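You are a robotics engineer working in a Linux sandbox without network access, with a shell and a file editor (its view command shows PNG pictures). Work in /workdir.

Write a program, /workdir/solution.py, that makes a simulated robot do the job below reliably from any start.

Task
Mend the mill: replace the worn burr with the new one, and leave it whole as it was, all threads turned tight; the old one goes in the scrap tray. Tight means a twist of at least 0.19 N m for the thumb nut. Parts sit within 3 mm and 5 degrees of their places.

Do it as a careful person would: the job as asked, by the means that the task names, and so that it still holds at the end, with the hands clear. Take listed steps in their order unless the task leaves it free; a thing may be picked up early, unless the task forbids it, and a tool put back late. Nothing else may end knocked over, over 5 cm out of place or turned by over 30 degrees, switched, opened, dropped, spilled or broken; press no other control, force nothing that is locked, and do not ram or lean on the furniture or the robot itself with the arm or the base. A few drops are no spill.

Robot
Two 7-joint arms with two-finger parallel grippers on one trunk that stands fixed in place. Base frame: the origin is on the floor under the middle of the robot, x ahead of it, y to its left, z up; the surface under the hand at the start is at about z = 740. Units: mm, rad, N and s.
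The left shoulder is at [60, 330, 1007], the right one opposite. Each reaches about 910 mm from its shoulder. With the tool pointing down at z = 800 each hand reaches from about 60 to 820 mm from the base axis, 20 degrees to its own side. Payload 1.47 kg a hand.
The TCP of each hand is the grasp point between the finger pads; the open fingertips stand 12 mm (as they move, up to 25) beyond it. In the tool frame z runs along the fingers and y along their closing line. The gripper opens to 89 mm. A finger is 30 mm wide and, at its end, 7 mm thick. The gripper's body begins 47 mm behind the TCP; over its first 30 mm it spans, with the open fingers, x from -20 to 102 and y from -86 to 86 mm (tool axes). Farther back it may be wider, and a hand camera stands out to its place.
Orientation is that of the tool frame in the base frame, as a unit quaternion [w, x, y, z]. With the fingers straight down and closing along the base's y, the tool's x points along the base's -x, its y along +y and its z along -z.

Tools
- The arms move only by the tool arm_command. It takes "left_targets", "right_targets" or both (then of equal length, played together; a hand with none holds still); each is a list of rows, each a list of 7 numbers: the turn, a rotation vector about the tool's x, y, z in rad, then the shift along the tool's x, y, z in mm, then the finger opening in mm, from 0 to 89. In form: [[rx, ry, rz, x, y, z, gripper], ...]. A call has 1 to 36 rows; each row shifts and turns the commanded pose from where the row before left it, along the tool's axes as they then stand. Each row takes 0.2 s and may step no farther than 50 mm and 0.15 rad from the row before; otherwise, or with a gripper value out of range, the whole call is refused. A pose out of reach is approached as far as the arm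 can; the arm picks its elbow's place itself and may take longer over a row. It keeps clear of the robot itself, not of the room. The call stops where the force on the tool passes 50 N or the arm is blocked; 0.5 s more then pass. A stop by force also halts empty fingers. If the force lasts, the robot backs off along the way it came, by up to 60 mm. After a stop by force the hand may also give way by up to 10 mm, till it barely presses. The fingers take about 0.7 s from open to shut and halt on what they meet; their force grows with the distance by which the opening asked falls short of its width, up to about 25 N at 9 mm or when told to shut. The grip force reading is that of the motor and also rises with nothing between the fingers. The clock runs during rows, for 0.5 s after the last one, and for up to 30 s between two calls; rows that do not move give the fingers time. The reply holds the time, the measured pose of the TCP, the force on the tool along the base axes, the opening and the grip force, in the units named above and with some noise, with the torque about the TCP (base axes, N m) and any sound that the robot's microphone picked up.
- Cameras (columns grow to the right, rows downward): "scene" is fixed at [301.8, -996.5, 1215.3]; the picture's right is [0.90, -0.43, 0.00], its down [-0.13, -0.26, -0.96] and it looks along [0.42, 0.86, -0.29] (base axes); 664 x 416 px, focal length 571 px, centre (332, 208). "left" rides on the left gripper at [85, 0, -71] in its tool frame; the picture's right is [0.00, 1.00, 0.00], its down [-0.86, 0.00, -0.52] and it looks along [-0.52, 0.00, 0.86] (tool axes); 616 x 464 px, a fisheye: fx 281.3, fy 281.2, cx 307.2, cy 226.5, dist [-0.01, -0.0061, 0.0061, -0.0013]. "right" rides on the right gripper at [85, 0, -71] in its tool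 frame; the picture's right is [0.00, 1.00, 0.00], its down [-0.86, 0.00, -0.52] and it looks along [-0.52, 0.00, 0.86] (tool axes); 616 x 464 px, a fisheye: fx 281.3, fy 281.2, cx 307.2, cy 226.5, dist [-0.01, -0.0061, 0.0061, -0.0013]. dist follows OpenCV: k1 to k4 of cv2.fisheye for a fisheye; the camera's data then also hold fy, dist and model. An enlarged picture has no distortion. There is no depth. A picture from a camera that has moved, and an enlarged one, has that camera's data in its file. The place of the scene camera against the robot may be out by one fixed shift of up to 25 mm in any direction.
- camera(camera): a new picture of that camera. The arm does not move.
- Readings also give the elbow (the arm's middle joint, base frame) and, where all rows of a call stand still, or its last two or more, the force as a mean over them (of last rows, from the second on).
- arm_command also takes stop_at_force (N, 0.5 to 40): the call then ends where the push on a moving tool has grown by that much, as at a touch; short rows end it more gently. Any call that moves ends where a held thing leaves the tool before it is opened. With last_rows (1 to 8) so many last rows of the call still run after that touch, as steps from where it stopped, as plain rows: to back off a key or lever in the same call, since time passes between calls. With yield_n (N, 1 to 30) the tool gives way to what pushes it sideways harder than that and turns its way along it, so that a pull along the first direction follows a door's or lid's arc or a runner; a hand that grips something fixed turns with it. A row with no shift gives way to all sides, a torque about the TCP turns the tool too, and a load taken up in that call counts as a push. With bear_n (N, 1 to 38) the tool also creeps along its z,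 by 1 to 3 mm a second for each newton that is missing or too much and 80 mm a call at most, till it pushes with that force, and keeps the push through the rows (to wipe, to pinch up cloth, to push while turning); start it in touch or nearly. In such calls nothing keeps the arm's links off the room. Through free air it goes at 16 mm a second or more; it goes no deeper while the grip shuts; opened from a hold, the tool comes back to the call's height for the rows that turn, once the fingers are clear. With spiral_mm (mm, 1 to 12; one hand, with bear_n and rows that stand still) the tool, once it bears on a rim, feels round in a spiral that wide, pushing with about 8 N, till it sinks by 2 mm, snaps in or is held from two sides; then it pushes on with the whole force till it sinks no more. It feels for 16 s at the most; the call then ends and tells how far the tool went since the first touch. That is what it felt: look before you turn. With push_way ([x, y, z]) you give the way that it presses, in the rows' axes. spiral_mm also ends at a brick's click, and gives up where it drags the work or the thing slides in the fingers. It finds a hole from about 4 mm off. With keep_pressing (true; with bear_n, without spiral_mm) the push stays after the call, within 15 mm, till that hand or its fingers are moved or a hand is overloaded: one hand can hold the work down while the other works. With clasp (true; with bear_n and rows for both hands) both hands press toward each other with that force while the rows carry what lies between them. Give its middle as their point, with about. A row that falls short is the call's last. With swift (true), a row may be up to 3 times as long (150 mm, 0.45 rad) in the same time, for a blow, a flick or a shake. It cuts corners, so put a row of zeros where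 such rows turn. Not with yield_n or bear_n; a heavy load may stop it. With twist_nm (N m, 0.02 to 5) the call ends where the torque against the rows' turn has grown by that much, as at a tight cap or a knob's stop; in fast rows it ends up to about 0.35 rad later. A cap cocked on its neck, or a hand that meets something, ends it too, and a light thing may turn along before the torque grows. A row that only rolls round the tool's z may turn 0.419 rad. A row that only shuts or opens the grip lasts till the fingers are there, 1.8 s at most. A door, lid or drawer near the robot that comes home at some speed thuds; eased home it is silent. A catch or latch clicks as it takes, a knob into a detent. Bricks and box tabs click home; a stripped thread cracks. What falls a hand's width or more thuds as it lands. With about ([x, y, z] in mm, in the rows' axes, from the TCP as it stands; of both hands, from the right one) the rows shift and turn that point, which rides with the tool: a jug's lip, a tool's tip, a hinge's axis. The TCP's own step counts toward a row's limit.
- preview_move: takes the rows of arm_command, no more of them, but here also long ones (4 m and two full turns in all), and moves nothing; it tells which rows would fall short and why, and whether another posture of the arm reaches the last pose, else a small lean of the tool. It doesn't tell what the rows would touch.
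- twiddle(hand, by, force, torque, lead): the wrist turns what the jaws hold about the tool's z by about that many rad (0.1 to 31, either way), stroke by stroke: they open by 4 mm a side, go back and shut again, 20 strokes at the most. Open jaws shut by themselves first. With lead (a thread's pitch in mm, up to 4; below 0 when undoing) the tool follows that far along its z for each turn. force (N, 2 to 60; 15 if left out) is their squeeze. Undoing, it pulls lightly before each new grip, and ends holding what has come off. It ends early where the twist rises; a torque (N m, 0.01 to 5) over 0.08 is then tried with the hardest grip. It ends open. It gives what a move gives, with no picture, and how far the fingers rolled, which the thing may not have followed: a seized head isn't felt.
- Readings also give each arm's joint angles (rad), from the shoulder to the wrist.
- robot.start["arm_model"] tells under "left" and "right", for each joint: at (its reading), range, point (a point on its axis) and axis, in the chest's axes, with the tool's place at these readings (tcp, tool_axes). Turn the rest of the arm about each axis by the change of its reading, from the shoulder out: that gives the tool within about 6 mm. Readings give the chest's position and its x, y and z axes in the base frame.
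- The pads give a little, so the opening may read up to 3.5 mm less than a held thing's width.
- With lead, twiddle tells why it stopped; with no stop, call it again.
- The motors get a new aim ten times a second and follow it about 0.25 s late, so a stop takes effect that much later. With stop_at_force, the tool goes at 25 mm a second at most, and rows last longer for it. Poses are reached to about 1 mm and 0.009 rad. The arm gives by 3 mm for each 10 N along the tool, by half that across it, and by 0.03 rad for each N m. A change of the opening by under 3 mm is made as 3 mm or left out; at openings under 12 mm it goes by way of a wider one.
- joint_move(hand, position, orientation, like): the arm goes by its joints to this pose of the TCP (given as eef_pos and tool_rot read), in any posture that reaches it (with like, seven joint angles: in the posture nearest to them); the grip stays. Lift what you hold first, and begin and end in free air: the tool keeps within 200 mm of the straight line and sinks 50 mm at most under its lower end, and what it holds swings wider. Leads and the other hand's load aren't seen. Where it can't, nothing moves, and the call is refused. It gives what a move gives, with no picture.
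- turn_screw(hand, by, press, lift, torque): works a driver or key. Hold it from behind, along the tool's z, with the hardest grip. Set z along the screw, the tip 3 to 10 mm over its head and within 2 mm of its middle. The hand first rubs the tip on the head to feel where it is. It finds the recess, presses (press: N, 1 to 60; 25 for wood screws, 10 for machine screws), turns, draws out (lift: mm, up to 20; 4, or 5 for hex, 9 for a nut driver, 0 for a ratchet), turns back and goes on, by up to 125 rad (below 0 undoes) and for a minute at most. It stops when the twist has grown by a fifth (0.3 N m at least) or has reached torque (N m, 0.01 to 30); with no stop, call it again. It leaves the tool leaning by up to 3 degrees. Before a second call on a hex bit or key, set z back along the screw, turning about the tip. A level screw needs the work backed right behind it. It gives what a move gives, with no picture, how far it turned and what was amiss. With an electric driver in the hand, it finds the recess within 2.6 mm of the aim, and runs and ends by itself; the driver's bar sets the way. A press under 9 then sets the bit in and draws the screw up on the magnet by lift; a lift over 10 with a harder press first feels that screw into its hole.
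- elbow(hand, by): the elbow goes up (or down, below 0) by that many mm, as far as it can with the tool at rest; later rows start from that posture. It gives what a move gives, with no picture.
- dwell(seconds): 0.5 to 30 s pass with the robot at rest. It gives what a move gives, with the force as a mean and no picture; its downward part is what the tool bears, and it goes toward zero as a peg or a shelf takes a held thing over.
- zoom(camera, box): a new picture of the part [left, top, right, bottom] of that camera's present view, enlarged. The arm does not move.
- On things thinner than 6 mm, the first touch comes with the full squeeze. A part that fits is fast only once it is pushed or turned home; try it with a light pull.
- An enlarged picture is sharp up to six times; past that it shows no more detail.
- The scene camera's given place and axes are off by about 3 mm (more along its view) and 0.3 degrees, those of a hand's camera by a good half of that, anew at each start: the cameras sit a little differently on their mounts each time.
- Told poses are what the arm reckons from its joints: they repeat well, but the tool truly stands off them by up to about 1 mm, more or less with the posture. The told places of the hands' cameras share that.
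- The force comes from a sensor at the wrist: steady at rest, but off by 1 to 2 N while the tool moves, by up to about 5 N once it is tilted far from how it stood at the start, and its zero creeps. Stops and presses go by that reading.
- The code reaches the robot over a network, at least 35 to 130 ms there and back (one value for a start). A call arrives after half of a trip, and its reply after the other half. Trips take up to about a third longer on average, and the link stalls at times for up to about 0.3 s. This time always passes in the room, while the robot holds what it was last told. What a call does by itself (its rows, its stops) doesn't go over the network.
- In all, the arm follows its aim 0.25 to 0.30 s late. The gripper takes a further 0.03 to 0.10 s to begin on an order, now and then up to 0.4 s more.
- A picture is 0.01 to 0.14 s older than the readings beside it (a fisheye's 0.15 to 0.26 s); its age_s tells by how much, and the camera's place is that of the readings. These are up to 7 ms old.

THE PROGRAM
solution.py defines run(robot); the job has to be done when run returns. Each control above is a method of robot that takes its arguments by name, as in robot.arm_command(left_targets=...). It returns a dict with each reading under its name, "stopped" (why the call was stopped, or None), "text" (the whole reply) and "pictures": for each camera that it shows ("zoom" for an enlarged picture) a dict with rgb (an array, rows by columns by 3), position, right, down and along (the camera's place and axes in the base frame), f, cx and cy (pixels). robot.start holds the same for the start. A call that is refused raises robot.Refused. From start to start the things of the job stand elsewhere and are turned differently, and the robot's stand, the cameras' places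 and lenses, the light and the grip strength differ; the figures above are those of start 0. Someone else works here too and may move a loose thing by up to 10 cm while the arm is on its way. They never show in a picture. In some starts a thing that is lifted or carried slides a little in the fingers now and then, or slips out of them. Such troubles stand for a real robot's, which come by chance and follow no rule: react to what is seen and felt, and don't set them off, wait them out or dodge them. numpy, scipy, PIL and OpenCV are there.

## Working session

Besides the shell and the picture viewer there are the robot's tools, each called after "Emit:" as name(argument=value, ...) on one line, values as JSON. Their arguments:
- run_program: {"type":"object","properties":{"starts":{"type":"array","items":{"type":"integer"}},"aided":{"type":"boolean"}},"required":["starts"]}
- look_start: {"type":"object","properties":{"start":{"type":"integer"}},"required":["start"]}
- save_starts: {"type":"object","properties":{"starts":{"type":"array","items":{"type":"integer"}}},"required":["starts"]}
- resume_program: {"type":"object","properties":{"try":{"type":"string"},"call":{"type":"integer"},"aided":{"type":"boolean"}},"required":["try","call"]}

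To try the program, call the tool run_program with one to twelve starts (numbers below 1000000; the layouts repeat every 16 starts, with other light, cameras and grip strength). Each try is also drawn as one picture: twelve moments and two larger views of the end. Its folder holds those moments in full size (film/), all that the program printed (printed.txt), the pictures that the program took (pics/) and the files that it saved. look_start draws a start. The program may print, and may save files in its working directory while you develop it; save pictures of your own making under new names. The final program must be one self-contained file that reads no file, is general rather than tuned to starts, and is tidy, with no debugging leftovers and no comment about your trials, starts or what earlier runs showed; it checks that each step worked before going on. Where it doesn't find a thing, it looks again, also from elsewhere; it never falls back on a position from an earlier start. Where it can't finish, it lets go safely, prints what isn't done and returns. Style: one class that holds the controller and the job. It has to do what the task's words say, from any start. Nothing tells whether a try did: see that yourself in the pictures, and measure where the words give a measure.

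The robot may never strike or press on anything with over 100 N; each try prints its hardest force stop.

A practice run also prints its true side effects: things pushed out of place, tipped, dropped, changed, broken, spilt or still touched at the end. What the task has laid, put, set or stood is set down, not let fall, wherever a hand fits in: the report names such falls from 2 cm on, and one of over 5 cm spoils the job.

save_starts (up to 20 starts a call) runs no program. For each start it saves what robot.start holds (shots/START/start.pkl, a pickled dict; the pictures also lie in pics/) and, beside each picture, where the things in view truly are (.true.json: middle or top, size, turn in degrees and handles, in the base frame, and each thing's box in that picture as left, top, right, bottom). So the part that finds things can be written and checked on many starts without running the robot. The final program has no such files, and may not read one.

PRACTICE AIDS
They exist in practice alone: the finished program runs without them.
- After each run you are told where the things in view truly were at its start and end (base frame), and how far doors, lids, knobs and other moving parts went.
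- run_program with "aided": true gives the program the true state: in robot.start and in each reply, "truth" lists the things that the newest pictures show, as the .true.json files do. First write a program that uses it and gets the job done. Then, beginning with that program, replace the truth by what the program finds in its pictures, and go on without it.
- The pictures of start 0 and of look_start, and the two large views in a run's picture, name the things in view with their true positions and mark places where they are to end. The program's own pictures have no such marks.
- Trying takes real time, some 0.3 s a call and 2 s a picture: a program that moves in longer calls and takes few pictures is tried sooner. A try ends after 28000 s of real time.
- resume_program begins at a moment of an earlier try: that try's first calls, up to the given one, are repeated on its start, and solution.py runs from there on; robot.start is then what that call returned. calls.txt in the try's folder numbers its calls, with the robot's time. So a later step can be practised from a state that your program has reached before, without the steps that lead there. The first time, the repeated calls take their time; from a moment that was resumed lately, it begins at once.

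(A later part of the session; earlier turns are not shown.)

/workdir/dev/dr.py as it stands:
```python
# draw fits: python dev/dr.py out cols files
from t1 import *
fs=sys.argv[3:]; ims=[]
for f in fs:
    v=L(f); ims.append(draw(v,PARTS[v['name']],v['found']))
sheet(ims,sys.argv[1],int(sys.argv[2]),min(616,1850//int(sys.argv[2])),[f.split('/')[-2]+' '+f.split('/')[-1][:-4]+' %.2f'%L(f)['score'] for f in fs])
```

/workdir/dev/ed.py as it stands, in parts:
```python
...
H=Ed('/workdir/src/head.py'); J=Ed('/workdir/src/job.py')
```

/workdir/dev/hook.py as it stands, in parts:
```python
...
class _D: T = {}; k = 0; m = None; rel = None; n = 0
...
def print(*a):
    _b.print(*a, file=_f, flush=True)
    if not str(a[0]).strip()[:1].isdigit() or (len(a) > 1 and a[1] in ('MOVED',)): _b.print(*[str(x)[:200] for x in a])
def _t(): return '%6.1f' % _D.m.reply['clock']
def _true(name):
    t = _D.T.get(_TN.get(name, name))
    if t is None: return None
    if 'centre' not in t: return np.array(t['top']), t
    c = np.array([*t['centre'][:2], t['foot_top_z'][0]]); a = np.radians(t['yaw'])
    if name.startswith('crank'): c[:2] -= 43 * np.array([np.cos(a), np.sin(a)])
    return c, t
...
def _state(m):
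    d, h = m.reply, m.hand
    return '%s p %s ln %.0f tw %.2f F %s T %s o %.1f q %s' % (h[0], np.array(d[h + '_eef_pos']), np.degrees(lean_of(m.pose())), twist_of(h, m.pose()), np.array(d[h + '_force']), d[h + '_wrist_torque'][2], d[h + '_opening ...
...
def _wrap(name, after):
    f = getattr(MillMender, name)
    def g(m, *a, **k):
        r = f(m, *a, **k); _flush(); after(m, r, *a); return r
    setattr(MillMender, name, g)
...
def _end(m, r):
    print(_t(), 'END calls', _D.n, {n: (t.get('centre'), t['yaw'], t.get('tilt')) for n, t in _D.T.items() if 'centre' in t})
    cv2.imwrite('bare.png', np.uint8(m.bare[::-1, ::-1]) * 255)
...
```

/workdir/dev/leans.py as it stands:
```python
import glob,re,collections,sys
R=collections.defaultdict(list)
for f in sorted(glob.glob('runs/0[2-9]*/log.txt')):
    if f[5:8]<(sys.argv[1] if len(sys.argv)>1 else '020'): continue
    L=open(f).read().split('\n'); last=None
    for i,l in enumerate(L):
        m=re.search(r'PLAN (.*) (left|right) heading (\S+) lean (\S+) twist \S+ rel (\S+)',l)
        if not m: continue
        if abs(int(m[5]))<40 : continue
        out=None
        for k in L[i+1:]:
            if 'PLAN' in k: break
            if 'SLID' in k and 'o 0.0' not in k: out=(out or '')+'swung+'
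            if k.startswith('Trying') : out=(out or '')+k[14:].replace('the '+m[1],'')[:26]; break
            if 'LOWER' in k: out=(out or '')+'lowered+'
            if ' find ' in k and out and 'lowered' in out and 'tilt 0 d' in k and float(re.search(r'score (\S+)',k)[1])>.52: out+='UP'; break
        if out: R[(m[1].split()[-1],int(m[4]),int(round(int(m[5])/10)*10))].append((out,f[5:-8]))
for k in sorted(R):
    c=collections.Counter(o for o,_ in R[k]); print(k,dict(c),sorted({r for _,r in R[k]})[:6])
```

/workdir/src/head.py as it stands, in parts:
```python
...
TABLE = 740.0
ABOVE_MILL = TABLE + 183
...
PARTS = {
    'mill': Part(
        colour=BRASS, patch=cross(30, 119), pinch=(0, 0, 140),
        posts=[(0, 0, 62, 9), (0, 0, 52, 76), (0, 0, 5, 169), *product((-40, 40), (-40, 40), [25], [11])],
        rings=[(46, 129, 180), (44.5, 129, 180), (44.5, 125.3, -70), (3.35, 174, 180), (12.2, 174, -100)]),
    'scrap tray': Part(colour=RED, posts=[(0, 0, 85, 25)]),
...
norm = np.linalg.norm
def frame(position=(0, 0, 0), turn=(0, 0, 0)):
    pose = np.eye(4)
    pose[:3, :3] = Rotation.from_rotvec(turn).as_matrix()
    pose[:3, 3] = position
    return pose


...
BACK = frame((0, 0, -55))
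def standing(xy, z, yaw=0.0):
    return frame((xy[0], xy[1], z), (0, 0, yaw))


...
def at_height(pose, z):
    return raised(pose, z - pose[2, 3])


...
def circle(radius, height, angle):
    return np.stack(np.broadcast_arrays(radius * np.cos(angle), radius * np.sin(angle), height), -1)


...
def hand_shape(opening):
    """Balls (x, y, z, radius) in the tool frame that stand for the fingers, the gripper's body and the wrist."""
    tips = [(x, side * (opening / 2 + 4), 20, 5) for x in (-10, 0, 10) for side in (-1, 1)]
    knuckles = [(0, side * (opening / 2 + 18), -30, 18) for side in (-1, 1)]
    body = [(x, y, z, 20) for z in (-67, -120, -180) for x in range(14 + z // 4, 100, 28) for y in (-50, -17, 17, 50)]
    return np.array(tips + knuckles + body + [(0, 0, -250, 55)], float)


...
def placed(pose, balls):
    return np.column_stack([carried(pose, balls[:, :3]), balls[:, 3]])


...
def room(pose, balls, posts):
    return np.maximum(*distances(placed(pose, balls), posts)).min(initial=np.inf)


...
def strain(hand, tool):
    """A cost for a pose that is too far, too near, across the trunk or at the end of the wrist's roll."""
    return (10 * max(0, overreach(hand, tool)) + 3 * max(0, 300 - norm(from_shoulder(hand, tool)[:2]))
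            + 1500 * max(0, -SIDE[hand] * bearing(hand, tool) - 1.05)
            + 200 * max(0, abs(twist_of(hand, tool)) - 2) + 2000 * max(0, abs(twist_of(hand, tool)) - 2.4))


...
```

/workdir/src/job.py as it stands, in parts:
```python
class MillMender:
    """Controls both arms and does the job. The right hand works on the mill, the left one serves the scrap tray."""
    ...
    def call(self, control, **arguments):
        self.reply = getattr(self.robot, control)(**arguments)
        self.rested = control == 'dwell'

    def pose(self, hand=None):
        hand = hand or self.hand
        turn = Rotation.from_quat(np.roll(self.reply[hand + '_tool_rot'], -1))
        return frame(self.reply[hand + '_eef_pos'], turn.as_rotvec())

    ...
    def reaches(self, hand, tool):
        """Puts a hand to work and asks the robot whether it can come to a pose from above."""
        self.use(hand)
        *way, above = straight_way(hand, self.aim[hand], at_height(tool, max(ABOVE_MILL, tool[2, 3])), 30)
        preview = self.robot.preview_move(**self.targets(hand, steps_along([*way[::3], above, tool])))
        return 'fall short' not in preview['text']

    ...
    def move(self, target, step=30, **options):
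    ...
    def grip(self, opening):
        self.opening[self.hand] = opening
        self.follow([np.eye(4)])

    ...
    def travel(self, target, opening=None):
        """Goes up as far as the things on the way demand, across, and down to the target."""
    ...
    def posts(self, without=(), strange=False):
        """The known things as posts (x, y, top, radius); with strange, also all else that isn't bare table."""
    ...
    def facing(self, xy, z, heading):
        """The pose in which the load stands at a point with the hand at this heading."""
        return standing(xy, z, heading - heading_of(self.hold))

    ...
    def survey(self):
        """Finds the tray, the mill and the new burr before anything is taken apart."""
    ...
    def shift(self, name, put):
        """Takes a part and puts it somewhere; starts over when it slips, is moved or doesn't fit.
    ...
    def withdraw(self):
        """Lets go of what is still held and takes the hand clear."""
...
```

```bash
cd /workdir/dev && cat > e1.py <<'E'
from ed import *
H("""    heart: tuple = (0, 0, 0)    # the middle""", """    slants: tuple = (-20, -10, 0, 15, 30)   # the leans of the hand that take it deep enough there, in degrees
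    heart: tuple = (0, 0, 0)    # the middle""")
H("rests=[(0, 107, 0)], handle=(0, 0, 45), heart=(0, 0, 20))", "rests=[(0, 107, 0)], handle=(0, 0, 45), slants=(-10, 0, 12), heart=(0, 0, 20))")
H("np.radians([-20, -10, 0, 15, 30])):", "np.radians(part.slants)):")
H("(TABLE + 2 + 15 * abs", "(TABLE + 1 + 15 * abs")
J("""                if not (self.move(tool @ BACK) and self.move(tool, 5, stop_at_force=6)):
                    raise""", """                if self.move(tool @ BACK):
                    self.move(tool, 5, stop_at_force=6)
                if norm((self.pose() - tool)[:3, 3]) > 3.5:
                    raise""")
E
PYTHONPATH=. python e1.py; cat > lay.py <<'E'


# ---- dev: repeated drops of one part ----
def run(robot):
    m = MillMender(robot); _D.m = m
    m.survey()
    rng = np.random.default_rng(int(abs(robot.start['right_eef_pos'][0] * 977 + robot.start['left_eef_pos'][1] * 131) * 10) + SEED)
    def drop():
        name = m.load; posts = m.posts(strange=True); fingers = hand_shape(70)
        for _ in range(300):
            a = rng.uniform(0, 2 * np.pi); xy = m.at['mill'][:2, 3] + circle(rng.uniform(85, 150), 0, a)[:2]
            goal = m.facing(xy, TABLE + rng.uniform(50, 110), -PARTS[name].heading + rng.uniform(-1, 1))
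            tool = frame(goal[:3, 3], circle(np.radians(rng.uniform(50, 65)), 0, rng.uniform(0, 6.3))) @ frame(-goal[:3, 3]) @ goal @ m.hold
            if strain('right', tool) < 1 and room(tool, fingers, posts) > 20 and placed(tool, fingers)[:, 2].min() > TABLE + 45 and m.reaches('right', tool): break
        m.travel(tool)
        m.grip(70); m.call('dwell', seconds=2); m.load = None; m.at[name] = standing(xy, TABLE)
        m.move(at_height(m.aim['right'], ABOVE_MILL + 70))
        print('DROPPED', name, _true(name)[1]['centre'], _true(name)[1]['yaw'], _true(name)[1]['tilt'], 'mill', m.at['mill'][:2, 3])
    try:
        for name in FIRST: m.shift(name, m.park)
        for k in range(N): m.shift(NAMES[k % len(NAMES)], drop)
        for name in NAMES: m.shift(name, m.park)
        print('All done.')
    except RuntimeError as e: print('FAILED', e)
    m.withdraw(); _end(m, None)
E
cat >> hook.py <<'E'
_wrap('draw_out', lambda m, r, n: print(_t(), 'DRAWN', n, m.at[n][:3, 3], _state(m)))
E
cd ..; (cat src/head.py src/job.py dev/hook.py; echo "SEED=0; N=4; FIRST=[]; NAMES=['new burr']"; cat dev/lay.py) > solution.py; python -c "import solution"
```

```text
(no output)
```

Emit:
run_program(starts=[0,1,2,3,4,5,6,7,8,9,10,11], aided=true)

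```text
start 0: the program ran to its end; ended at 364 s after 232 calls; force stops 0; side effects: none; picture: runs/037_start0/film.png
truly, at the start (base frame, mm): new burr middle [655.0, -271.0, 763.0], turned -21.0 degrees; brass hopper middle [680.0, -110.0, 839.0], turned -90.0 degrees; mill crank middle [680.0, -153.0, 902.0], turned -90.0 degrees; thumb nut middle [680.0, -110.0, 905.0], turned -90.0 degrees; worn burr middle [680.0, -110.0, 828.0], turned -90.0 degrees; scrap top [583.0, 268.0, 744.0], turned -121.0 degrees
truly, at the end (base frame, mm): new burr middle [523.0, -99.0, 763.0], turned -106.0 degrees; brass hopper middle [680.0, -110.0, 839.0], turned -90.0 degrees; mill crank middle [680.0, -153.0, 902.0], turned -90.0 degrees; thumb nut middle [680.0, -110.0, 905.0], turned -90.0 degrees; worn burr middle [680.0, -110.0, 828.0], turned -90.0 degrees; scrap top [583.0, 268.0, 744.0], turned -121.0 degrees; scrap tray middle [583.0, 268.0, 752.0], turned -121.0 degrees
DROPPED new burr [622.0, -179.0, 769.0] 167.0 17 mill [ 681.8 -109.6]
DROPPED new burr [743.0, -22.0, 763.0] -114.0 0 mill [ 681.8 -109.6]
Trying again: the right hand was stopped on its way.
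DROPPED new burr [493.0, -98.0, 757.0] 121.0 107 mill [ 681.8 -109.6]
 277.5 MOVED new burr [442.0, -89.0, 772.0] -> [443. -93. 763.] -77.0 0
DROPPED new burr [553.0, 7.0, 763.0] -106.0 0 mill [ 681.8 -109.6]
All done.

start 1: the program ran to its end; ended at 529 s after 334 calls; force stops 0; side effects: none; picture: runs/037_start1/film.png
truly, at the start (base frame, mm): new burr middle [709.0, -311.0, 763.0], turned 55.0 degrees; brass hopper middle [630.0, -110.0, 839.0], turned -90.0 degrees; mill crank middle [630.0, -153.0, 902.0], turned -90.0 degrees; thumb nut middle [630.0, -110.0, 905.0], turned -90.0 degrees; worn burr middle [630.0, -110.0, 828.0], turned -90.0 degrees; scrap top [536.0, 254.0, 744.0], turned -85.0 degrees; scrap tray middle [536.0, 254.0, 752.0], turned -85.0 degrees
truly, at the end (base frame, mm): new burr middle [608.0, -206.0, 763.0], turned 131.0 degrees; brass hopper middle [630.0, -110.0, 839.0], turned -90.0 degrees; mill crank middle [630.0, -153.0, 902.0], turned -90.0 degrees; thumb nut middle [630.0, -110.0, 905.0], turned -83.0 degrees; worn burr middle [630.0, -110.0, 828.0], turned -90.0 degrees; scrap top [536.0, 254.0, 744.0], turned -85.0 degrees; scrap tray middle [536.0, 254.0, 752.0], turned -85.0 degrees
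DROPPED new burr [608.0, -206.0, 763.0] 131.0 0 mill [ 630.6 -110.3]
Trying again: the right hand was stopped on its way.
Trying again: the right hand was stopped on its way.
Trying again: the right hand was stopped on its way.
Trying again: the right hand was stopped on its way.
Trying again: the right hand was stopped on its way.
Trying again: the right hand was stopped on its way.
Trying again: the right hand was stopped on its way.
Trying again: the right hand was stopped on its way.
Trying again: the right hand was stopped on its way.
Trying again: the right hand was stopped on its way.
Trying again: the right hand was stopped on its way.
Trying again: the right hand was stopped on its way.
Trying again: the right hand was stopped on its way.
Trying again: the right hand was stopped on its way.
Trying again: the right hand was stopped on its way.
FAILED the new burr could not be moved

start 2: the program ran to its end; ended at 322 s after 203 calls; force stops 0; side effects: none; picture: runs/037_start2/film.png
truly, at the start (base frame, mm): new burr middle [736.0, -70.0, 763.0], turned -176.0 degrees; brass hopper middle [630.0, -10.0, 839.0], turned -90.0 degrees; mill crank middle [630.0, -53.0, 902.0], turned -90.0 degrees; thumb nut middle [630.0, -10.0, 905.0], turned -90.0 degrees; worn burr middle [630.0, -10.0, 828.0], turned -90.0 degrees; scrap top [476.0, 398.0, 744.0], turned -76.0 degrees; scrap tray middle [476.0, 398.0, 752.0], turned -76.0 degrees
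truly, at the end (base frame, mm): new burr middle [406.0, -6.0, 763.0], turned -171.0 degrees; brass hopper middle [630.0, -10.0, 839.0], turned -90.0 degrees; mill crank middle [630.0, -53.0, 902.0], turned -90.0 degrees; thumb nut middle [630.0, -10.0, 905.0], turned -90.0 degrees; scrap top [476.0, 398.0, 744.0], turned -76.0 degrees; scrap tray middle [476.0, 398.0, 752.0], turned -76.0 degrees
  61.3 MOVED new burr [736.0, -70.0, 763.0] -> [733. -85. 763.] -176.0 0
  62.6 MOVED new burr [733.0, -85.0, 763.0] -> [ 724. -119.  763.] -177.0 0
Trying again: the new burr is not where it was.
DROPPED new burr [438.0, 60.0, 763.0] -135.0 0 mill [630.8  -9.5]
DROPPED new burr [424.0, -21.0, 763.0] -114.0 0 mill [630.8  -9.5]
DROPPED new burr [533.0, 157.0, 763.0] -33.0 0 mill [630.8  -9.5]
DROPPED new burr [531.0, -15.0, 757.0] 26.0 107 mill [630.8  -9.5]
 242.1 MOVED new burr [533.0, -18.0, 757.0] -> [482. -18. 757.] 27.0 107
 307.7 MOVED new burr [390.0, 9.0, 772.0] -> [406.  -6. 763.] -171.0 0
All done.

start 3: the program ran to its end; ended at 1626 s after 977 calls; force stops 0; side effects: none; picture: runs/037_start3/film.png
truly, at the start (base frame, mm): new burr middle [534.0, -170.0, 763.0], turned 54.0 degrees; brass hopper middle [630.0, -60.0, 839.0], turned -90.0 degrees; mill crank middle [630.0, -103.0, 902.0], turned -90.0 degrees; thumb nut middle [630.0, -60.0, 905.0], turned -90.0 degrees; worn burr middle [630.0, -60.0, 828.0], turned -90.0 degrees; scrap top [622.0, 381.0, 744.0], turned -87.0 degrees
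truly, at the end (base frame, mm): new burr middle [599.0, 77.0, 757.0], turned -11.0 degrees; brass hopper middle [630.0, -60.0, 839.0], turned -90.0 degrees; mill crank middle [630.0, -103.0, 902.0], turned -90.0 degrees; thumb nut middle [630.0, -60.0, 905.0], turned -90.0 degrees; scrap top [622.0, 381.0, 744.0], turned -87.0 degrees; scrap tray middle [622.0, 381.0, 752.0], turned -87.0 degrees; leaflet middle [865.0, -378.0, 873.0], turned -97.0 degrees
DROPPED new burr [414.0, 7.0, 763.0] 42.0 0 mill [629.8 -59.3]
DROPPED new burr [599.0, 28.0, 757.0] -11.0 107 mill [629.8 -59.3]
 132.9 MOVED new burr [599.0, 28.0, 757.0] -> [599.  79. 758.] -13.0 111
Trying again: the fingers touched something on their way to the new burr.
Trying again: the new burr is not where it was.
Trying again: the new burr is not where it was.
Trying again: the new burr is not where it was.
FAILED the new burr is nowhere to be seen

start 4: the program ran to its end; ended at 324 s after 220 calls; force stops 0; side effects: none; picture: runs/037_start4/film.png
truly, at the start (base frame, mm): new burr middle [667.0, -224.0, 763.0], turned 15.0 degrees; brass hopper middle [630.0, -10.0, 839.0], turned -90.0 degrees; mill crank middle [630.0, -53.0, 902.0], turned -90.0 degrees; thumb nut middle [630.0, -10.0, 905.0], turned -90.0 degrees; worn burr middle [630.0, -10.0, 828.0], turned -90.0 degrees; scrap top [562.0, 375.0, 744.0], turned -68.0 degrees
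truly, at the end (base frame, mm): new burr middle [474.0, 4.0, 763.0], turned -130.0 degrees; brass hopper middle [630.0, -10.0, 839.0], turned -90.0 degrees; mill crank middle [630.0, -53.0, 902.0], turned -90.0 degrees; thumb nut middle [630.0, -10.0, 905.0], turned -90.0 degrees; scrap top [562.0, 375.0, 744.0], turned -68.0 degrees; scrap tray middle [562.0, 375.0, 752.0], turned -68.0 degrees; leaflet middle [873.0, -258.0, 873.0], turned -96.0 degrees
DROPPED new burr [530.0, -151.0, 763.0] 72.0 0 mill [630.9 -10.7]
DROPPED new burr [679.0, 175.0, 763.0] 45.0 0 mill [630.9 -10.7]
DROPPED new burr [564.0, 62.0, 757.0] 165.0 107 mill [630.9 -10.7]
 178.5 MOVED new burr [569.0, 63.0, 757.0] -> [525.  87. 757.] 155.0 107
 231.5 MOVED new burr [389.0, 11.0, 772.0] -> [401.  -2. 763.] 154.0 0
DROPPED new burr [514.0, 29.0, 763.0] -111.0 0 mill [630.9 -10.7]
All done.

start 5: the program ran to its end; ended at 418 s after 248 calls; force stops 0; side effects: none; picture: runs/037_start5/film.png
truly, at the start (base frame, mm): new burr middle [749.0, -268.0, 763.0], turned 0.0 degrees; brass hopper middle [630.0, -60.0, 839.0], turned -90.0 degrees; mill crank middle [630.0, -103.0, 902.0], turned -90.0 degrees; thumb nut middle [630.0, -60.0, 905.0], turned -90.0 degrees; worn burr middle [630.0, -60.0, 828.0], turned -90.0 degrees; scrap top [596.0, 277.0, 744.0], turned -113.0 degrees
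truly, at the end (base frame, mm): new burr middle [402.0, -55.0, 763.0], turned -141.0 degrees; brass hopper middle [630.0, -60.0, 839.0], turned -90.0 degrees; mill crank middle [630.0, -103.0, 902.0], turned -90.0 degrees; thumb nut middle [630.0, -60.0, 905.0], turned -90.0 degrees; scrap top [596.0, 277.0, 744.0], turned -113.0 degrees; scrap tray middle [596.0, 277.0, 752.0], turned -113.0 degrees
DROPPED new burr [519.0, -43.0, 763.0] 53.0 0 mill [630.1 -57.7]
DROPPED new burr [627.0, -220.0, 763.0] -55.0 0 mill [630.1 -57.7]
DROPPED new burr [649.0, 84.0, 757.0] 157.0 107 mill [630.1 -57.7]
 227.2 MOVED new burr [390.0, -60.0, 772.0] -> [396. -55. 763.] -48.0 0
DROPPED new burr [560.0, 24.0, 757.0] 116.0 107 mill [630.1 -57.7]
 318.9 MOVED new burr [562.0, 23.0, 757.0] -> [527.  58. 760.] 114.0 107
Trying again: the new burr is not in the fingers.
 404.1 MOVED new burr [391.0, -41.0, 772.0] -> [402. -55. 763.] -141.0 0
All done.

start 6: the program ran to its end; ended at 541 s after 444 calls; force stops 0; side effects: none; picture: runs/037_start6/film.png
truly, at the start (base frame, mm): new burr middle [443.0, -148.0, 763.0], turned -129.0 degrees; brass hopper middle [630.0, -60.0, 839.0], turned -90.0 degrees; mill crank middle [630.0, -103.0, 902.0], turned -90.0 degrees; thumb nut middle [630.0, -60.0, 905.0], turned -90.0 degrees; worn burr middle [630.0, -60.0, 828.0], turned -90.0 degrees; scrap top [628.0, 373.0, 744.0], turned -125.0 degrees
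truly, at the end (base frame, mm): new burr middle [611.0, -158.0, 763.0], turned -95.0 degrees; brass hopper middle [630.0, -60.0, 839.0], turned -90.0 degrees; mill crank middle [630.0, -103.0, 902.0], turned -90.0 degrees; thumb nut middle [630.0, -60.0, 905.0], turned -90.0 degrees; scrap top [628.0, 373.0, 744.0], turned -125.0 degrees; scrap tray middle [628.0, 373.0, 752.0], turned -125.0 degrees; leaflet middle [827.0, -311.0, 873.0], turned -84.0 degrees
DROPPED new burr [611.0, -158.0, 763.0] -95.0 0 mill [630.3 -61.3]
Trying again: the right hand was stopped on its way.
Trying again: the right hand was stopped on its way.
Trying again: the right hand was stopped on its way.
Trying again: the right hand was stopped on its way.
Trying again: the right hand was stopped on its way.
Trying again: the right hand was stopped on its way.
Trying again: the right hand was stopped on its way.
Trying again: the right hand was stopped on its way.
Trying again: the right hand was stopped on its way.
Trying again: the right hand was stopped on its way.
Trying again: the right hand was stopped on its way.
Trying again: the right hand was stopped on its way.
Trying again: the right hand was stopped on its way.
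Trying again: the right hand was stopped on its way.
Trying again: the right hand was stopped on its way.
FAILED the new burr could not be moved

start 7: the program ran to its end; ended at 1349 s after 786 calls; force stops 0; side effects: none; picture: runs/037_start7/film.png
truly, at the start (base frame, mm): new burr middle [607.0, -302.0, 763.0], turned -10.0 degrees; brass hopper middle [630.0, -110.0, 839.0], turned -90.0 degrees; mill crank middle [630.0, -153.0, 902.0], turned -90.0 degrees; thumb nut middle [630.0, -110.0, 905.0], turned -90.0 degrees; worn burr middle [630.0, -110.0, 828.0], turned -90.0 degrees; scrap top [619.0, 211.0, 744.0], turned -101.0 degrees
truly, at the end (base frame, mm): new burr middle [613.0, -196.0, 757.0], turned -162.0 degrees; brass hopper middle [630.0, -110.0, 839.0], turned -90.0 degrees; mill crank middle [633.0, -153.0, 902.0], turned -86.0 degrees; thumb nut middle [630.0, -110.0, 905.0], turned -84.0 degrees; worn burr middle [630.0, -110.0, 828.0], turned -90.0 degrees; scrap top [619.0, 211.0, 744.0], turned -101.0 degrees; scrap tray middle [619.0, 211.0, 752.0], turned -101.0 degrees; leaflet middle [833.0, -307.0, 873.0], turned -85.0 degrees
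DROPPED new burr [371.0, -8.0, 757.0] 8.0 107 mill [ 630.7 -109. ]
 627.6 MOVED new burr [392.0, -89.0, 772.0] -> [395. -92. 763.] -109.0 0
DROPPED new burr [421.0, -153.0, 757.0] 85.0 107 mill [ 630.7 -109. ]
 723.6 MOVED new burr [410.0, -8.0, 768.0] -> [398.   2. 757.] 45.0 107
Trying again: the new burr does not stand upright yet.
Trying again: the new burr is not in the fingers.
 809.0 MOVED new burr [392.0, -89.0, 772.0] -> [ 403. -106.  763.] 35.0 0
DROPPED new burr [613.0, -196.0, 757.0] -162.0 107 mill [ 630.7 -109. ]
Trying again: the right hand was stopped on its way.
Trying again: the right hand was stopped on its way.
Trying again: the right hand was stopped on its way.
Trying again: the right hand was stopped on its way.
Trying again: the right hand was stopped on its way.
Trying again: the right hand was stopped on its way.
Trying again: the right hand was stopped on its way.
Trying again: the right hand was stopped on its way.
Trying again: the right hand was stopped on its way.
Trying again: the right hand was stopped on its way.
Trying again: the right hand was stopped on its way.
Trying again: the right hand was stopped on its way.
Trying again: the right hand was stopped on its way.
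Trying again: the right hand was stopped on its way.
Trying again: the right hand was stopped on its way.
FAILED the new burr could not be moved

start 8: the program ran to its end; ended at 559 s after 256 calls; force stops 0; side effects: none; picture: runs/037_start8/film.png
truly, at the start (base frame, mm): new burr middle [591.0, -83.0, 763.0], turned 66.0 degrees; brass hopper middle [630.0, 40.0, 839.0], turned -90.0 degrees; mill crank middle [630.0, -3.0, 902.0], turned -90.0 degrees; thumb nut middle [630.0, 40.0, 905.0], turned -90.0 degrees; worn burr middle [630.0, 40.0, 828.0], turned -90.0 degrees; scrap top [431.0, 402.0, 744.0], turned -85.0 degrees
truly, at the end (base frame, mm): new burr middle [591.0, -83.0, 763.0], turned 66.0 degrees; brass hopper middle [630.0, 40.0, 839.0], turned -90.0 degrees; mill crank middle [630.0, -3.0, 902.0], turned -90.0 degrees; scrap top [431.0, 402.0, 744.0], turned -85.0 degrees; scrap tray middle [431.0, 402.0, 752.0], turned -85.0 degrees; leaflet middle [856.0, -214.0, 873.0], turned -76.0 degrees
Trying again: the fingers touched something on their way to the new burr.
Trying again: the fingers touched something on their way to the new burr.
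Trying again: the fingers touched something on their way to the new burr.
Trying again: the left hand was stopped on its way.
Trying again: the left hand was stopped on its way.
Trying again: the left hand was stopped on its way.
Trying again: the left hand was stopped on its way.
Trying again: the left hand was stopped on its way.
Trying again: the left hand was stopped on its way.
Trying again: the left hand was stopped on its way.
Trying again: the left hand was stopped on its way.
Trying again: the left hand was stopped on its way.
Trying again: the left hand was stopped on its way.
Trying again: the left hand was stopped on its way.
Trying again: the left hand was stopped on its way.
FAILED the new burr could not be moved

start 9: the program ran to its end; ended at 424 s after 262 calls; force stops 0; side effects: none; picture: runs/037_start9/film.png
truly, at the start (base frame, mm): new burr middle [821.0, -169.0, 763.0], turned -142.0 degrees; brass hopper middle [680.0, -160.0, 839.0], turned -90.0 degrees; mill crank middle [680.0, -203.0, 902.0], turned -90.0 degrees; thumb nut middle [680.0, -160.0, 905.0], turned -90.0 degrees; worn burr middle [680.0, -160.0, 828.0], turned -90.0 degrees; scrap top [522.0, 212.0, 744.0], turned -84.0 degrees; scrap tray middle [522.0, 212.0, 752.0], turned -84.0 degrees
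truly, at the end (base frame, mm): new burr middle [451.0, -153.0, 763.0], turned 61.0 degrees; brass hopper middle [680.0, -160.0, 839.0], turned -90.0 degrees; mill crank middle [680.0, -203.0, 902.0], turned -90.0 degrees; thumb nut middle [680.0, -160.0, 905.0], turned -90.0 degrees; worn burr middle [680.0, -160.0, 828.0], turned -90.0 degrees; scrap top [522.0, 212.0, 744.0], turned -84.0 degrees; scrap tray middle [522.0, 212.0, 752.0], turned -84.0 degrees; leaflet middle [889.0, -519.0, 873.0], turned -79.0 degrees
DROPPED new burr [495.0, -151.0, 757.0] -49.0 107 mill [ 681.2 -160.3]
 156.7 MOVED new burr [441.0, -157.0, 772.0] -> [ 448. -151.  763.] -50.0 0
DROPPED new burr [580.0, 18.0, 757.0] 14.0 107 mill [ 681.2 -160.3]
 262.4 MOVED new burr [442.0, -137.0, 772.0] -> [ 442. -136.  763.] -12.0 0
DROPPED new burr [596.0, -187.0, 767.0] -54.0 11 mill [ 681.2 -160.3]
DROPPED new burr [664.0, -27.0, 757.0] -48.0 107 mill [ 681.2 -160.3]
 412.0 MOVED new burr [443.0, -135.0, 772.0] -> [ 451. -153.  763.] 61.0 0
All done.

start 10: the program ran to its end; ended at 1313 s after 805 calls; force stops 0; side effects: none; picture: runs/037_start10/film.png
truly, at the start (base frame, mm): new burr middle [582.0, -264.0, 763.0], turned -148.0 degrees; brass hopper middle [630.0, -10.0, 839.0], turned -90.0 degrees; mill crank middle [630.0, -53.0, 902.0], turned -90.0 degrees; thumb nut middle [630.0, -10.0, 905.0], turned -90.0 degrees; worn burr middle [630.0, -10.0, 828.0], turned -90.0 degrees; scrap top [573.0, 317.0, 744.0], turned -138.0 degrees; scrap tray middle [573.0, 317.0, 752.0], turned -138.0 degrees
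truly, at the end (base frame, mm): new burr middle [610.0, -78.0, 762.0], turned 179.0 degrees; brass hopper middle [630.0, -10.0, 839.0], turned -90.0 degrees; mill crank middle [630.0, -53.0, 902.0], turned -90.0 degrees; thumb nut middle [630.0, -10.0, 905.0], turned -90.0 degrees; scrap top [573.0, 317.0, 744.0], turned -138.0 degrees; scrap tray middle [573.0, 317.0, 752.0], turned -138.0 degrees; leaflet middle [892.0, -369.0, 873.0], turned -103.0 degrees
DROPPED new burr [460.0, -109.0, 757.0] -76.0 107 mill [630.5  -8.7]
Trying again: the new burr is not in the fingers.
 162.8 MOVED new burr [388.0, 10.0, 772.0] -> [406.  -8. 763.] 44.0 0
DROPPED new burr [561.0, 78.0, 757.0] 134.0 107 mill [630.5  -8.7]
 257.9 MOVED new burr [408.0, 8.0, 772.0] -> [389. -13. 763.] 137.0 0
 284.3 MOVED new burr [389.0, -13.0, 763.0] -> [383.   4. 763.] 136.0 0
 285.5 MOVED new burr [383.0, 4.0, 763.0] -> [357.  67. 763.] 137.0 0
Trying again: the new burr is not where it was.
DROPPED new burr [610.0, -78.0, 762.0] 179.0 97 mill [630.5  -8.7]
Trying again: the left hand was stopped on its way.
FAILED the new burr is nowhere to be seen

start 11: the program ran to its end; ended at 1708 s after 1035 calls; force stops 0; side effects: none; picture: runs/037_start11/film.png
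truly, at the start (base frame, mm): new burr middle [630.0, -239.0, 763.0], turned -140.0 degrees; brass hopper middle [680.0, -110.0, 839.0], turned -90.0 degrees; mill crank middle [680.0, -153.0, 902.0], turned -90.0 degrees; thumb nut middle [680.0, -110.0, 905.0], turned -90.0 degrees; worn burr middle [680.0, -110.0, 828.0], turned -90.0 degrees; scrap top [603.0, 367.0, 744.0], turned -120.0 degrees
truly, at the end (base frame, mm): new burr middle [519.0, -139.0, 757.0], turned 102.0 degrees; brass hopper middle [680.0, -110.0, 839.0], turned -90.0 degrees; mill crank middle [680.0, -153.0, 902.0], turned -90.0 degrees; thumb nut middle [680.0, -110.0, 905.0], turned -90.0 degrees; worn burr middle [680.0, -110.0, 828.0], turned -90.0 degrees; scrap top [603.0, 367.0, 744.0], turned -120.0 degrees; scrap tray middle [603.0, 367.0, 752.0], turned -120.0 degrees
DROPPED new burr [519.0, -139.0, 757.0] 102.0 107 mill [ 678.4 -109.7]
Trying again: the new burr is not where it was.
Trying again: the new burr is not where it was.
Trying again: the new burr is not where it was.
FAILED the new burr is nowhere to be seen
```

```bash
cd /workdir; python dev/leans.py 037 | cut -c1-300; for s in 3 11; do echo == $s; grep -v "could_lie\|PREVIEW" runs/037_start$s/log.txt | sed -n '/DROPPED.* 107/,$p' | cut -c1-190 | head -26; done
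```

```text
('burr', -10, 90) {'swung+lowered+UP': 1} ['037_start10']
('burr', -10, 100) {'swung+lowered+UP': 9, ' is not where it was.': 1, ' is not in the fingers.': 2} ['037_start0', '037_start11', '037_start2', '037_start4', '037_start5', '037_start7']
('burr', 0, 110) {' is not in the fingers.': 1, 'swung+lowered+UP': 2} ['037_start10', '037_start9']
('burr', 12, -100) {' is not where it was.': 4} ['037_start11', '037_start3']
('burr', 12, -90) {'the fingers touched someth': 1, ' is not where it was.': 1, 'swung+lowered+ does not stand upright ye': 1} ['037_start3', '037_start7']
== 3
DROPPED new burr [599.0, 28.0, 757.0] -11.0 107 mill [629.8 -59.3]
 113.0    17 find_around new burr span 130 score 0.43 at [671.6   2.  740. ] tilt 0 d [ 75.5 -18.8   0. ] [0. 0. 0.] cerr [ 72.6 -26.    6. ] tilt 107
 113.0    18 find new burr span 8 score 0.25 at [671.6   0.2 740. ] tilt 0 d [ 0.  -1.8  0. ] [0. 0. 0.] cerr [ 72.6 -27.8   6. ] tilt 107
 113.0    19 find new burr span 3 score 0.47 at [598.2  51.6 765.2] tilt 108 d [ 0. -0.  0.] [-0. -0. -0.] cerr [-0.3  1.7  1.2] tilt 107 alt 0:0.23 110:0.47
 132.9 MOVED new burr [599.0, 28.0, 757.0] -> [599.  79. 758.] -13.0 111
 135.7 DRAWN new burr [598.2 101.6 765.2] r p [597.6  82.5 845.8] ln 0 tw 0.92 F [-0.4  0.1 -0.1] T -0.01 o 70.1 q [ 0.5  0.9  0.2  1.1 -0.2  1.2 -0.8]
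 140.0    20 find_around new burr span 130 score 0.44 at [668.6   5.5 740. ] tilt 0 d [97.6 68.2  0. ] [ 0.  0. -0.] cerr [ 69.6 -71.5   6. ] tilt 107
 140.0    21 find new burr span 3 score 0.26 at [667.4   5.8 740. ] tilt 0 d [-0. -0.  0.] [0. 0. 0.] cerr [ 68.4 -71.2   6. ] tilt 107 alt 0:0.27 110:0.29
 140.0    22 find new burr span 3 score 0.40 at [597.7  99.8 764.5] tilt 107 d [ 0. -0. -0.] [-0.1 -0.  -0. ] cerr [-0.7  0.8  0.8] tilt 107 alt 0:0.20 110:0.41
 140.0 PLAN new burr right heading -88 lean 12 twist 0.98 rel -95
 156.8    23 find new burr span 3 score 0.43 at [597.7 100.6 761.9] tilt 103 d [-0.   0.3 -0.1] [0.5 0.1 0.1] cerr [-0.7  1.3 -0.5] tilt 107 alt 0:0.20 100:0.43 110:0.42
 156.8 PLAN new burr right heading -88 lean 12 twist 0.98 rel -91
Trying again: the fingers touched something on their way to the new burr.
 165.4 RECOVER r p [599.2  47.2 800.3] ln 12 tw 0.98 F [ 0.  -0.1  0.6] T -0.02 o 36.7 q [ 0.3  0.8  0.3  1.5 -0.1  0.8 -1. ]
 172.8    24 find_around new burr span 130 score 0.42 at [668.5   5.5 740. ] tilt 0 d [97.1 68.1  0. ] [ 0.  0. -0.] cerr [ 69.5 -71.5   6. ] tilt 107
 172.8    25 find new burr span 3 score 0.24 at [667.4   5.9 740. ] tilt 0 d [-0.  0.  0.] [0. 0. 0.] cerr [ 68.4 -71.1   6. ] tilt 107 alt 0:0.24 110:0.28
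 172.8    26 find new burr span 3 score 0.40 at [597.9  99.8 764.4] tilt 107 d [ 0. -0.  0.] [ 0. -0.  0.] cerr [-0.6  0.8  0.8] tilt 107 alt 0:0.21 110:0.40
 172.8    27 find new burr span 3 score 0.40 at [597.8  99.7 764.6] tilt 107 d [ 0.  -0.1 -0. ] [-0.1 -0.1 -0. ] cerr [-0.6  0.7  0.8] tilt 107 alt 0:0.23 110:0.42
 191.7 PLAN new burr left heading -89 lean 12 twist 2.07 rel -95
 200.7    28 find new burr span 3 score 0.34 at [598.5  95.8 762.6] tilt 104 d [0.1 0.  0.1] [-0.1 -0.2 -0. ] cerr [-0.7 -3.4 -0.1] tilt 107 alt 0:0.21 100:0.34 110:0.34
Trying again: the new burr is not where it was.
 200.7 RECOVER l p [599.6  41.7 822.8] ln 12 tw 2.09 F [-0.5  0.3  0.1] T -0.02 o 52.1 q [ 0.6  0.7 -0.   1.4 -0.2  1.1  2.2]
 219.2    29 find_around new burr span 130 score 0.40 at [668.7   6.1 740. ] tilt 0 d [95.3 68.5  0. ] [ 0.  0. -0.] cerr [ 69.7 -70.9   6. ] tilt 107
 219.2    30 find new burr span 3 score 0.27 at [667.7   6.1 740. ] tilt 0 d [-0. -0.  0.] [ 0.  0. -0.] cerr [ 68.7 -70.9   6. ] tilt 107 alt 0:0.27 110:0.26
 219.2    31 find new burr span 3 score 0.40 at [597.8  99.9 764.5] tilt 107 d [ 0. -0. -0.] [-0. -0. -0.] cerr [-0.7  0.9  0.8] tilt 107 alt 0:0.21 110:0.41
 233.8 PLAN new burr left heading -89 lean 12 twist 2.07 rel -95
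== 11
DROPPED new burr [519.0, -139.0, 757.0] 102.0 107 mill [ 678.4 -109.7]
  80.0    14 find_around new burr span 130 score 0.32 at [622.  -56.7 740. ] tilt 0 d [63.3 66.8  0. ] [0. 0. 0.] cerr [103.   82.3   6. ] tilt 107
  80.0    15 find new burr span 3 score 0.70 at [ 504.1 -156.2  766. ] tilt 109 d [ 0.1 -0.   0.1] [ 0.  -0.2  0. ] cerr [-2.   0.3  1.5] tilt 107 alt 0:0.29 110:0.70
  88.5 PLAN new burr left heading 54 lean 12 twist -1.44 rel -97
  97.8    16 find new burr span 3 score 0.35 at [ 503.2 -157.8  760.8] tilt 102 d [-0.4 -0.5  0.2] [-2.3  0.5 -0.5] cerr [-3.6  0.1 -1. ] tilt 107 alt 0:0.15 100:0.35 110:0.34
Trying again: the new burr is not where it was.
  97.8 RECOVER l p [ 537.6 -110.4  822.8] ln 12 tw -1.46 F [ 0.5  0.  -0.5] T -0.02 o 52.0 q [ 0.4  0.8  0.3  1.4 -0.   1.  -1.5]
 114.4    17 find_around new burr span 130 score 0.37 at [ 526.1 -118.7  740. ] tilt 0 d [43.3  4.5  0. ] [0. 0. 0.] cerr [ 7.1 20.3  6. ] tilt 107
 114.4    18 find new burr span 3 score 0.52 at [ 503.9 -156.4  764.6] tilt 107 d [-0.7  0.   0.1] [-0.   0.8 -0. ] cerr [-2.1  0.4  0.8] tilt 107 alt 0:0.25 110:0.52
 122.8 PLAN new burr left heading 54 lean 12 twist -1.44 rel -95
 129.7    19 find new burr span 3 score 0.32 at [ 503.2 -158.2  760.8] tilt 102 d [ 0.5 -1.  -0.1] [-4.9 -0.6 -1.1] cerr [-3.4 -0.4 -1. ] tilt 107 alt 0:0.14 100:0.32 110:0.32
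Trying again: the new burr is not where it was.
 129.7 RECOVER l p [ 538.1 -109.7  822.5] ln 12 tw -1.46 F [ 0.4  0.1 -0.2] T -0.02 o 52.0 q [ 0.4  0.8  0.4  1.4 -0.   1.  -1.5]
 146.2    20 find_around new burr span 130 score 0.36 at [ 522.9 -117.4  740. ] tilt 0 d [42.7  7.8  0. ] [0. 0. 0.] cerr [ 3.9 21.6  6. ] tilt 107
 146.2    21 find new burr span 3 score 0.52 at [ 503.6 -156.5  764.2] tilt 107 d [ 0.5  0.1 -0.1] [ 0.2 -0.6  0.1] cerr [-2.3  0.2  0.7] tilt 107 alt 0:0.26 110:0.52
 155.5    22 find_around new burr span 130 score 0.44 at [631.3 -52.1 740. ] tilt 0 d [-44.   33.2   0. ] [0. 0. 0.] cerr [112.3  86.9   6. ] tilt 107
 155.5    23 find new burr span 3 score 0.31 at [631.4 -51.3 740. ] tilt 0 d [-0.  0.  0.] [0. 0. 0.] cerr [112.4  87.7   6. ] tilt 107 alt 0:0.31 110:0.43
 164.9    24 find_around new burr span 130 score 0.35 at [ 526.7 -117.4  740. ] tilt 0 d [23.8  5.7  0. ] [0. 0. 0.] cerr [ 7.7 21.6  6. ] tilt 107
 164.9    25 find new burr span 3 score 0.55 at [ 503.6 -157.   762.8] tilt 105 d [ 0.2  0.  -0.2] [ 0.  -0.2  0. ] cerr [-2.3 -0.  -0. ] tilt 107 alt 0:0.26 100:0.55 110:0.55
 164.9    26 find new burr span 3 score 0.56 at [ 503.7 -157.   762.8] tilt 105 d [ 0.6 -0.  -0.1] [-0.  -0.7 -0. ] cerr [-2.2 -0.  -0. ] tilt 107 alt 0:0.25 110:0.56
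 179.5    27 find_around new burr span 130 score 0.26 at [ 191. -312.  740.] tilt 0 d [-122.7  -30.     0. ] [0. 0. 0.] cerr [-328. -173.    6.] tilt 107
 179.5    28 find new burr span 3 score 0.27 at [ 214.4 -286.   770.7] tilt 115 d [-2.7 -2.4 -0.7] [-3.7  3.9 -1.5] cerr [-320.3 -160.5    3.9] tilt 107 alt 0:0.23 110:0.56
 190.3    29 find_around new burr span 130 score 0.40 at [716.1 -60.6 740. ] tilt 0 d [127.  -56.8   0. ] [0. 0. 0.] cerr [197.1  78.4   6. ] tilt 107
 190.3    30 find new burr span 3 score 0.26 at [760.8 -62.2 771.4] tilt 116 d [-3.  -0.5 -0.6] [-0.3  4.2 -0.1] cerr [221.2  75.7   4.2] tilt 107 alt 0:0.22 110:0.41
 199.0    31 find_around new burr span 130 score 0.29 at [ 724.1 -162.6  740. ] tilt 0 d [ 33. 112.   0.] [0. 0. 0.] cerr [205.1 -23.6   6. ] tilt 107
 199.0    32 find new burr span 3 score 0.32 at [ 726.3 -160.1  740. ] tilt 0 d [-0.1 -0.1  0. ] [0. 0. 0.] cerr [207.3 -21.1   6. ] tilt 107 alt 0:0.32 110:0.32
```

```bash
cd /workdir; for s in 8 7 10; do echo == $s; grep -E "PLAN|Trying|RECOVER|DROPPED|DRAWN|STOP" runs/037_start$s/log.txt | cut -c1-150 | awk -v s=$s '(s==8 && NR<14) || (s==7 && NR<30) || (s==10 && NR>3)'; done
```

```text
== 8
  51.3 PLAN new burr left heading 50 lean -0 twist -1.61 rel -0
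  62.7 PLAN new burr left heading 50 lean -0 twist -1.61 rel -0
Trying again: the fingers touched something on their way to the new burr.
  67.3 RECOVER l p [592.9 -82.9 839.4] ln -0 tw -1.61 F [-0.2  0.1  0.9] T 0.02 o 36.8 q [ 0.5  0.9  0.3  1.2 -0.2  1.1 -1.5]
  89.2 PLAN new burr left heading 50 lean -0 twist -1.61 rel -0
 100.0 PLAN new burr left heading 50 lean -0 twist -1.61 rel -0
Trying again: the fingers touched something on their way to the new burr.
 108.5 RECOVER l p [592.5 -83.4 839.8] ln 0 tw -1.61 F [-0.5 -0.1  1.2] T 0.02 o 36.8 q [ 0.5  0.9  0.3  1.2 -0.3  1.1 -1.5]
 120.5 PLAN new burr right heading 70 lean -0 twist -2.36 rel -0
 139.3 PLAN new burr right heading 70 lean -0 twist -2.36 rel -0
Trying again: the fingers touched something on their way to the new burr.
 149.3 RECOVER r p [591.1 -82.5 837.9] ln -0 tw -2.36 F [-1.9 -0.5  1.7] T 0.06 o 36.8 q [ 0.6  0.5 -0.2  1.7  0.1  0.9  2.3]
Trying again: the left hand was stopped on its way.
== 7
  49.8 PLAN new burr right heading -90 lean 20 twist 1.53 rel 20
  58.1 PLAN new burr right heading -90 lean 20 twist 1.53 rel 20
DROPPED new burr [371.0, -8.0, 757.0] 8.0 107 mill [ 630.7 -109. ]
 586.8 PLAN new burr right heading 110 lean -10 twist -1.98 rel 97
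 600.4 PLAN new burr right heading 110 lean -10 twist -1.97 rel 96
 647.9 PLAN new burr right heading -90 lean -0 twist 0.95 rel -0
 658.3 PLAN new burr right heading -90 lean -0 twist 0.95 rel -0
DROPPED new burr [421.0, -153.0, 757.0] 85.0 107 mill [ 630.7 -109. ]
 691.3 PLAN new burr right heading 174 lean 12 twist -0.59 rel -93
 702.2 PLAN new burr right heading 174 lean 12 twist -0.59 rel -92
Trying again: the new burr does not stand upright yet.
 726.3 RECOVER r p [412.1 -11.5 841.8] ln -20 tw -1.61 F [-1.5  0.1 -0.2] T -0.09 o 52.6 q [-0.2  0.3  0.9  2.2  0.1  0.8  1.4]
 749.4 PLAN new burr right heading -46 lean -10 twist 1.52 rel 97
 756.6 PLAN new burr right heading -45 lean -10 twist 1.52 rel 96
 767.9 STOP stopped in row 4 (right hand): the held thing left the tool; the commanded pose is now the measured one r p [381.5  21.4 786.6] ln -10 tw 
Trying again: the new burr is not in the fingers.
 767.9 RECOVER r p [381.5  21.4 786.6] ln -10 tw 1.52 F [-0.6 -0.8  0.3] T 0.02 o 0.0 q [ 0.3  0.4  0.6  2.2 -0.6  0.7 -1. ]
 776.8 PLAN new burr right heading -47 lean -10 twist 1.49 rel 97
 786.5 PLAN new burr right heading -47 lean -10 twist 1.50 rel 96
 821.1 PLAN new burr right heading -90 lean -0 twist 0.99 rel -0
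 841.3 PLAN new burr right heading -90 lean -0 twist 0.99 rel -0
DROPPED new burr [613.0, -196.0, 757.0] -162.0 107 mill [ 630.7 -109. ]
Trying again: the right hand was stopped on its way.
 935.5 RECOVER r p [ 614.5 -198.1  873.5] ln -0 tw -1.28 F [-1.4 -0.7  1.5] T 0.02 o 88.9 q [ 0.1  0.4  0.1  1.8 -0.1  1.   1.3]
Trying again: the right hand was stopped on its way.
 963.1 RECOVER r p [ 613.8 -199.   873.4] ln 0 tw -1.28 F [-0.9 -0.6  2.2] T 0.0 o 88.9 q [-0.   0.4  0.3  1.8 -0.1  1.   1.4]
Trying again: the right hand was stopped on its way.
 989.7 RECOVER r p [ 614.5 -197.5  873.6] ln 0 tw -1.28 F [-1.2  0.   2.3] T 0.01 o 88.9 q [-0.1  0.5  0.4  1.8 -0.2  1.   1.4]
Trying again: the right hand was stopped on its way.
== 10
  86.8 PLAN new burr right heading -166 lean -0 twist -0.26 rel 106
  98.6 PLAN new burr right heading -166 lean -0 twist -0.26 rel 107
 113.5 STOP stopped in row 2 (right hand): the held thing left the tool; the commanded pose is now the measured one r p [ 480.6 -102.7  830.8] ln 0 tw
Trying again: the new burr is not in the fingers.
 113.5 RECOVER r p [ 480.6 -102.7  830.8] ln 0 tw -0.26 F [-0.1 -0.3 -0.1] T 0.01 o 0.0 q [ 0.4  0.2  0.1  2.2 -0.   0.7  0.3]
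 123.1 PLAN new burr right heading -168 lean -0 twist -0.29 rel 105
 135.1 PLAN new burr right heading -168 lean -0 twist -0.29 rel 107
 176.9 PLAN new burr right heading -90 lean -0 twist 0.82 rel -0
 188.3 PLAN new burr right heading -90 lean -0 twist 0.82 rel -0
DROPPED new burr [561.0, 78.0, 757.0] 134.0 107 mill [630.5  -8.7]
 222.6 PLAN new burr left heading -136 lean -10 twist 1.20 rel 95
 233.1 PLAN new burr left heading -136 lean -10 twist 1.19 rel 93
 276.2 PLAN new burr right heading -90 lean -0 twist 0.80 rel -0
Trying again: the new burr is not where it was.
 286.7 RECOVER r p [388.8 -12.1 854.5] ln 0 tw 0.80 F [-0.1 -0.1  0.2] T 0.01 o 51.9 q [-0.   0.2  0.8  2.2 -0.2  0.8 -0.7]
 298.9 PLAN new burr right heading -90 lean -0 twist 0.64 rel -0
 309.8 PLAN new burr right heading -90 lean -0 twist 0.64 rel -0
DROPPED new burr [610.0, -78.0, 762.0] 179.0 97 mill [630.5  -8.7]
Trying again: the left hand was stopped on its way.
 381.9 RECOVER l p [611.2 -81.  910.3] ln 0 tw -0.40 F [-1.   0.3  2.1] T 0.02 o 52.4 q [ 0.5  0.9  0.2  0.9 -0.2  1.4 -0.3]
1305.5 RECOVER l p [ 496.7  295.8 1040. ] ln -0 tw -1.50 F [-0.2  0.5 -0.2] T 0.02 o 88.8 q [ 0.3 -0.1 -0.2  2.  -0.   1.3 -1.5]
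```

```bash
cd /workdir; python dev/dr.py pics/s1.png 3 runs/037_start3/{22,23,28}_*.pkl runs/037_start11/{15,16,18}_*.pkl; cat > dev/falls.py <<'E'
import glob,re,sys,numpy as np
num=lambda s:np.array([float(x) for x in re.findall(r'-?\d+\.?\d*',s)])
seen=set(); runs=set()
for f in sorted(glob.glob('runs/0[2-9]*/log.txt')):
    T=open(f).read(); st=f.split('start')[1].split('/')[0]
    if 'DROPPED' in T or 'CAL' not in T: continue
    runs.add(st)
    mill=num(re.search(r'mill (\S+ \S+) yaw',T)[1]); L=T.split('\n')
    for i,l in enumerate(L):
        if 'STOP' in l and 'left the tool' in l:
            name=re.search(r'again: the (.*) is not',' '.join(L[i:i+3]))
            if not name: continue
            name=name[1]; pl=[k for k in L[:i] if 'PLAN' in k][-1]; tk=[k for k in L[:i] if 'TOOK' in k][-1]
            if abs(int(pl.split()[-1]))>40: continue
            p=num(re.search(r' p \[(.*?)\]',L[i+2] if ' p [' in L[i+2] else l)[1]); p0=num(re.search(r' p \[(.*?)\]',tk)[1])
            nxt=[k for k in L[i:] if 'PLAN '+name in k][:1]; j=L.index(nxt[0],i) if nxt else None
            fd=[k for k in L[i:j] if ' find '+name in k][-1:] if j else []
            end=num(re.search(r'at \[(.*?)\]',fd[0])[1]) if fd else None
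            key=(st,name,int(p[2]//40))
            if key in seen: continue
            seen.add(key)
            print(f[5:-8].ljust(12),name.ljust(10),'t %5.1f'%(float(l.split()[0])-float(tk.split()[0])),'from mill %3.0f'%np.hypot(*(p[:2]-mill)),'z %4.0f'%(p[2]-740),'end',None if end is None else (np.round(end[:2]-mill),re.search(r'tilt (\d+)',fd[0])[1]))
print(len(runs),'starts')
E
python dev/falls.py | sort -k2,3 | cut -c1-120
```

```text
Traceback (most recent call last):
  File "/workdir/dev/falls.py", line 8, in <module>
    mill=num(re.search(r'mill (\S+ \S+) yaw',T)[1]); L=T.split('\n')
             ~~~~~~~~~~~~~~~~~~~~~~~~~~~~~~~~~~^^^
TypeError: 'NoneType' object is not subscriptable
```

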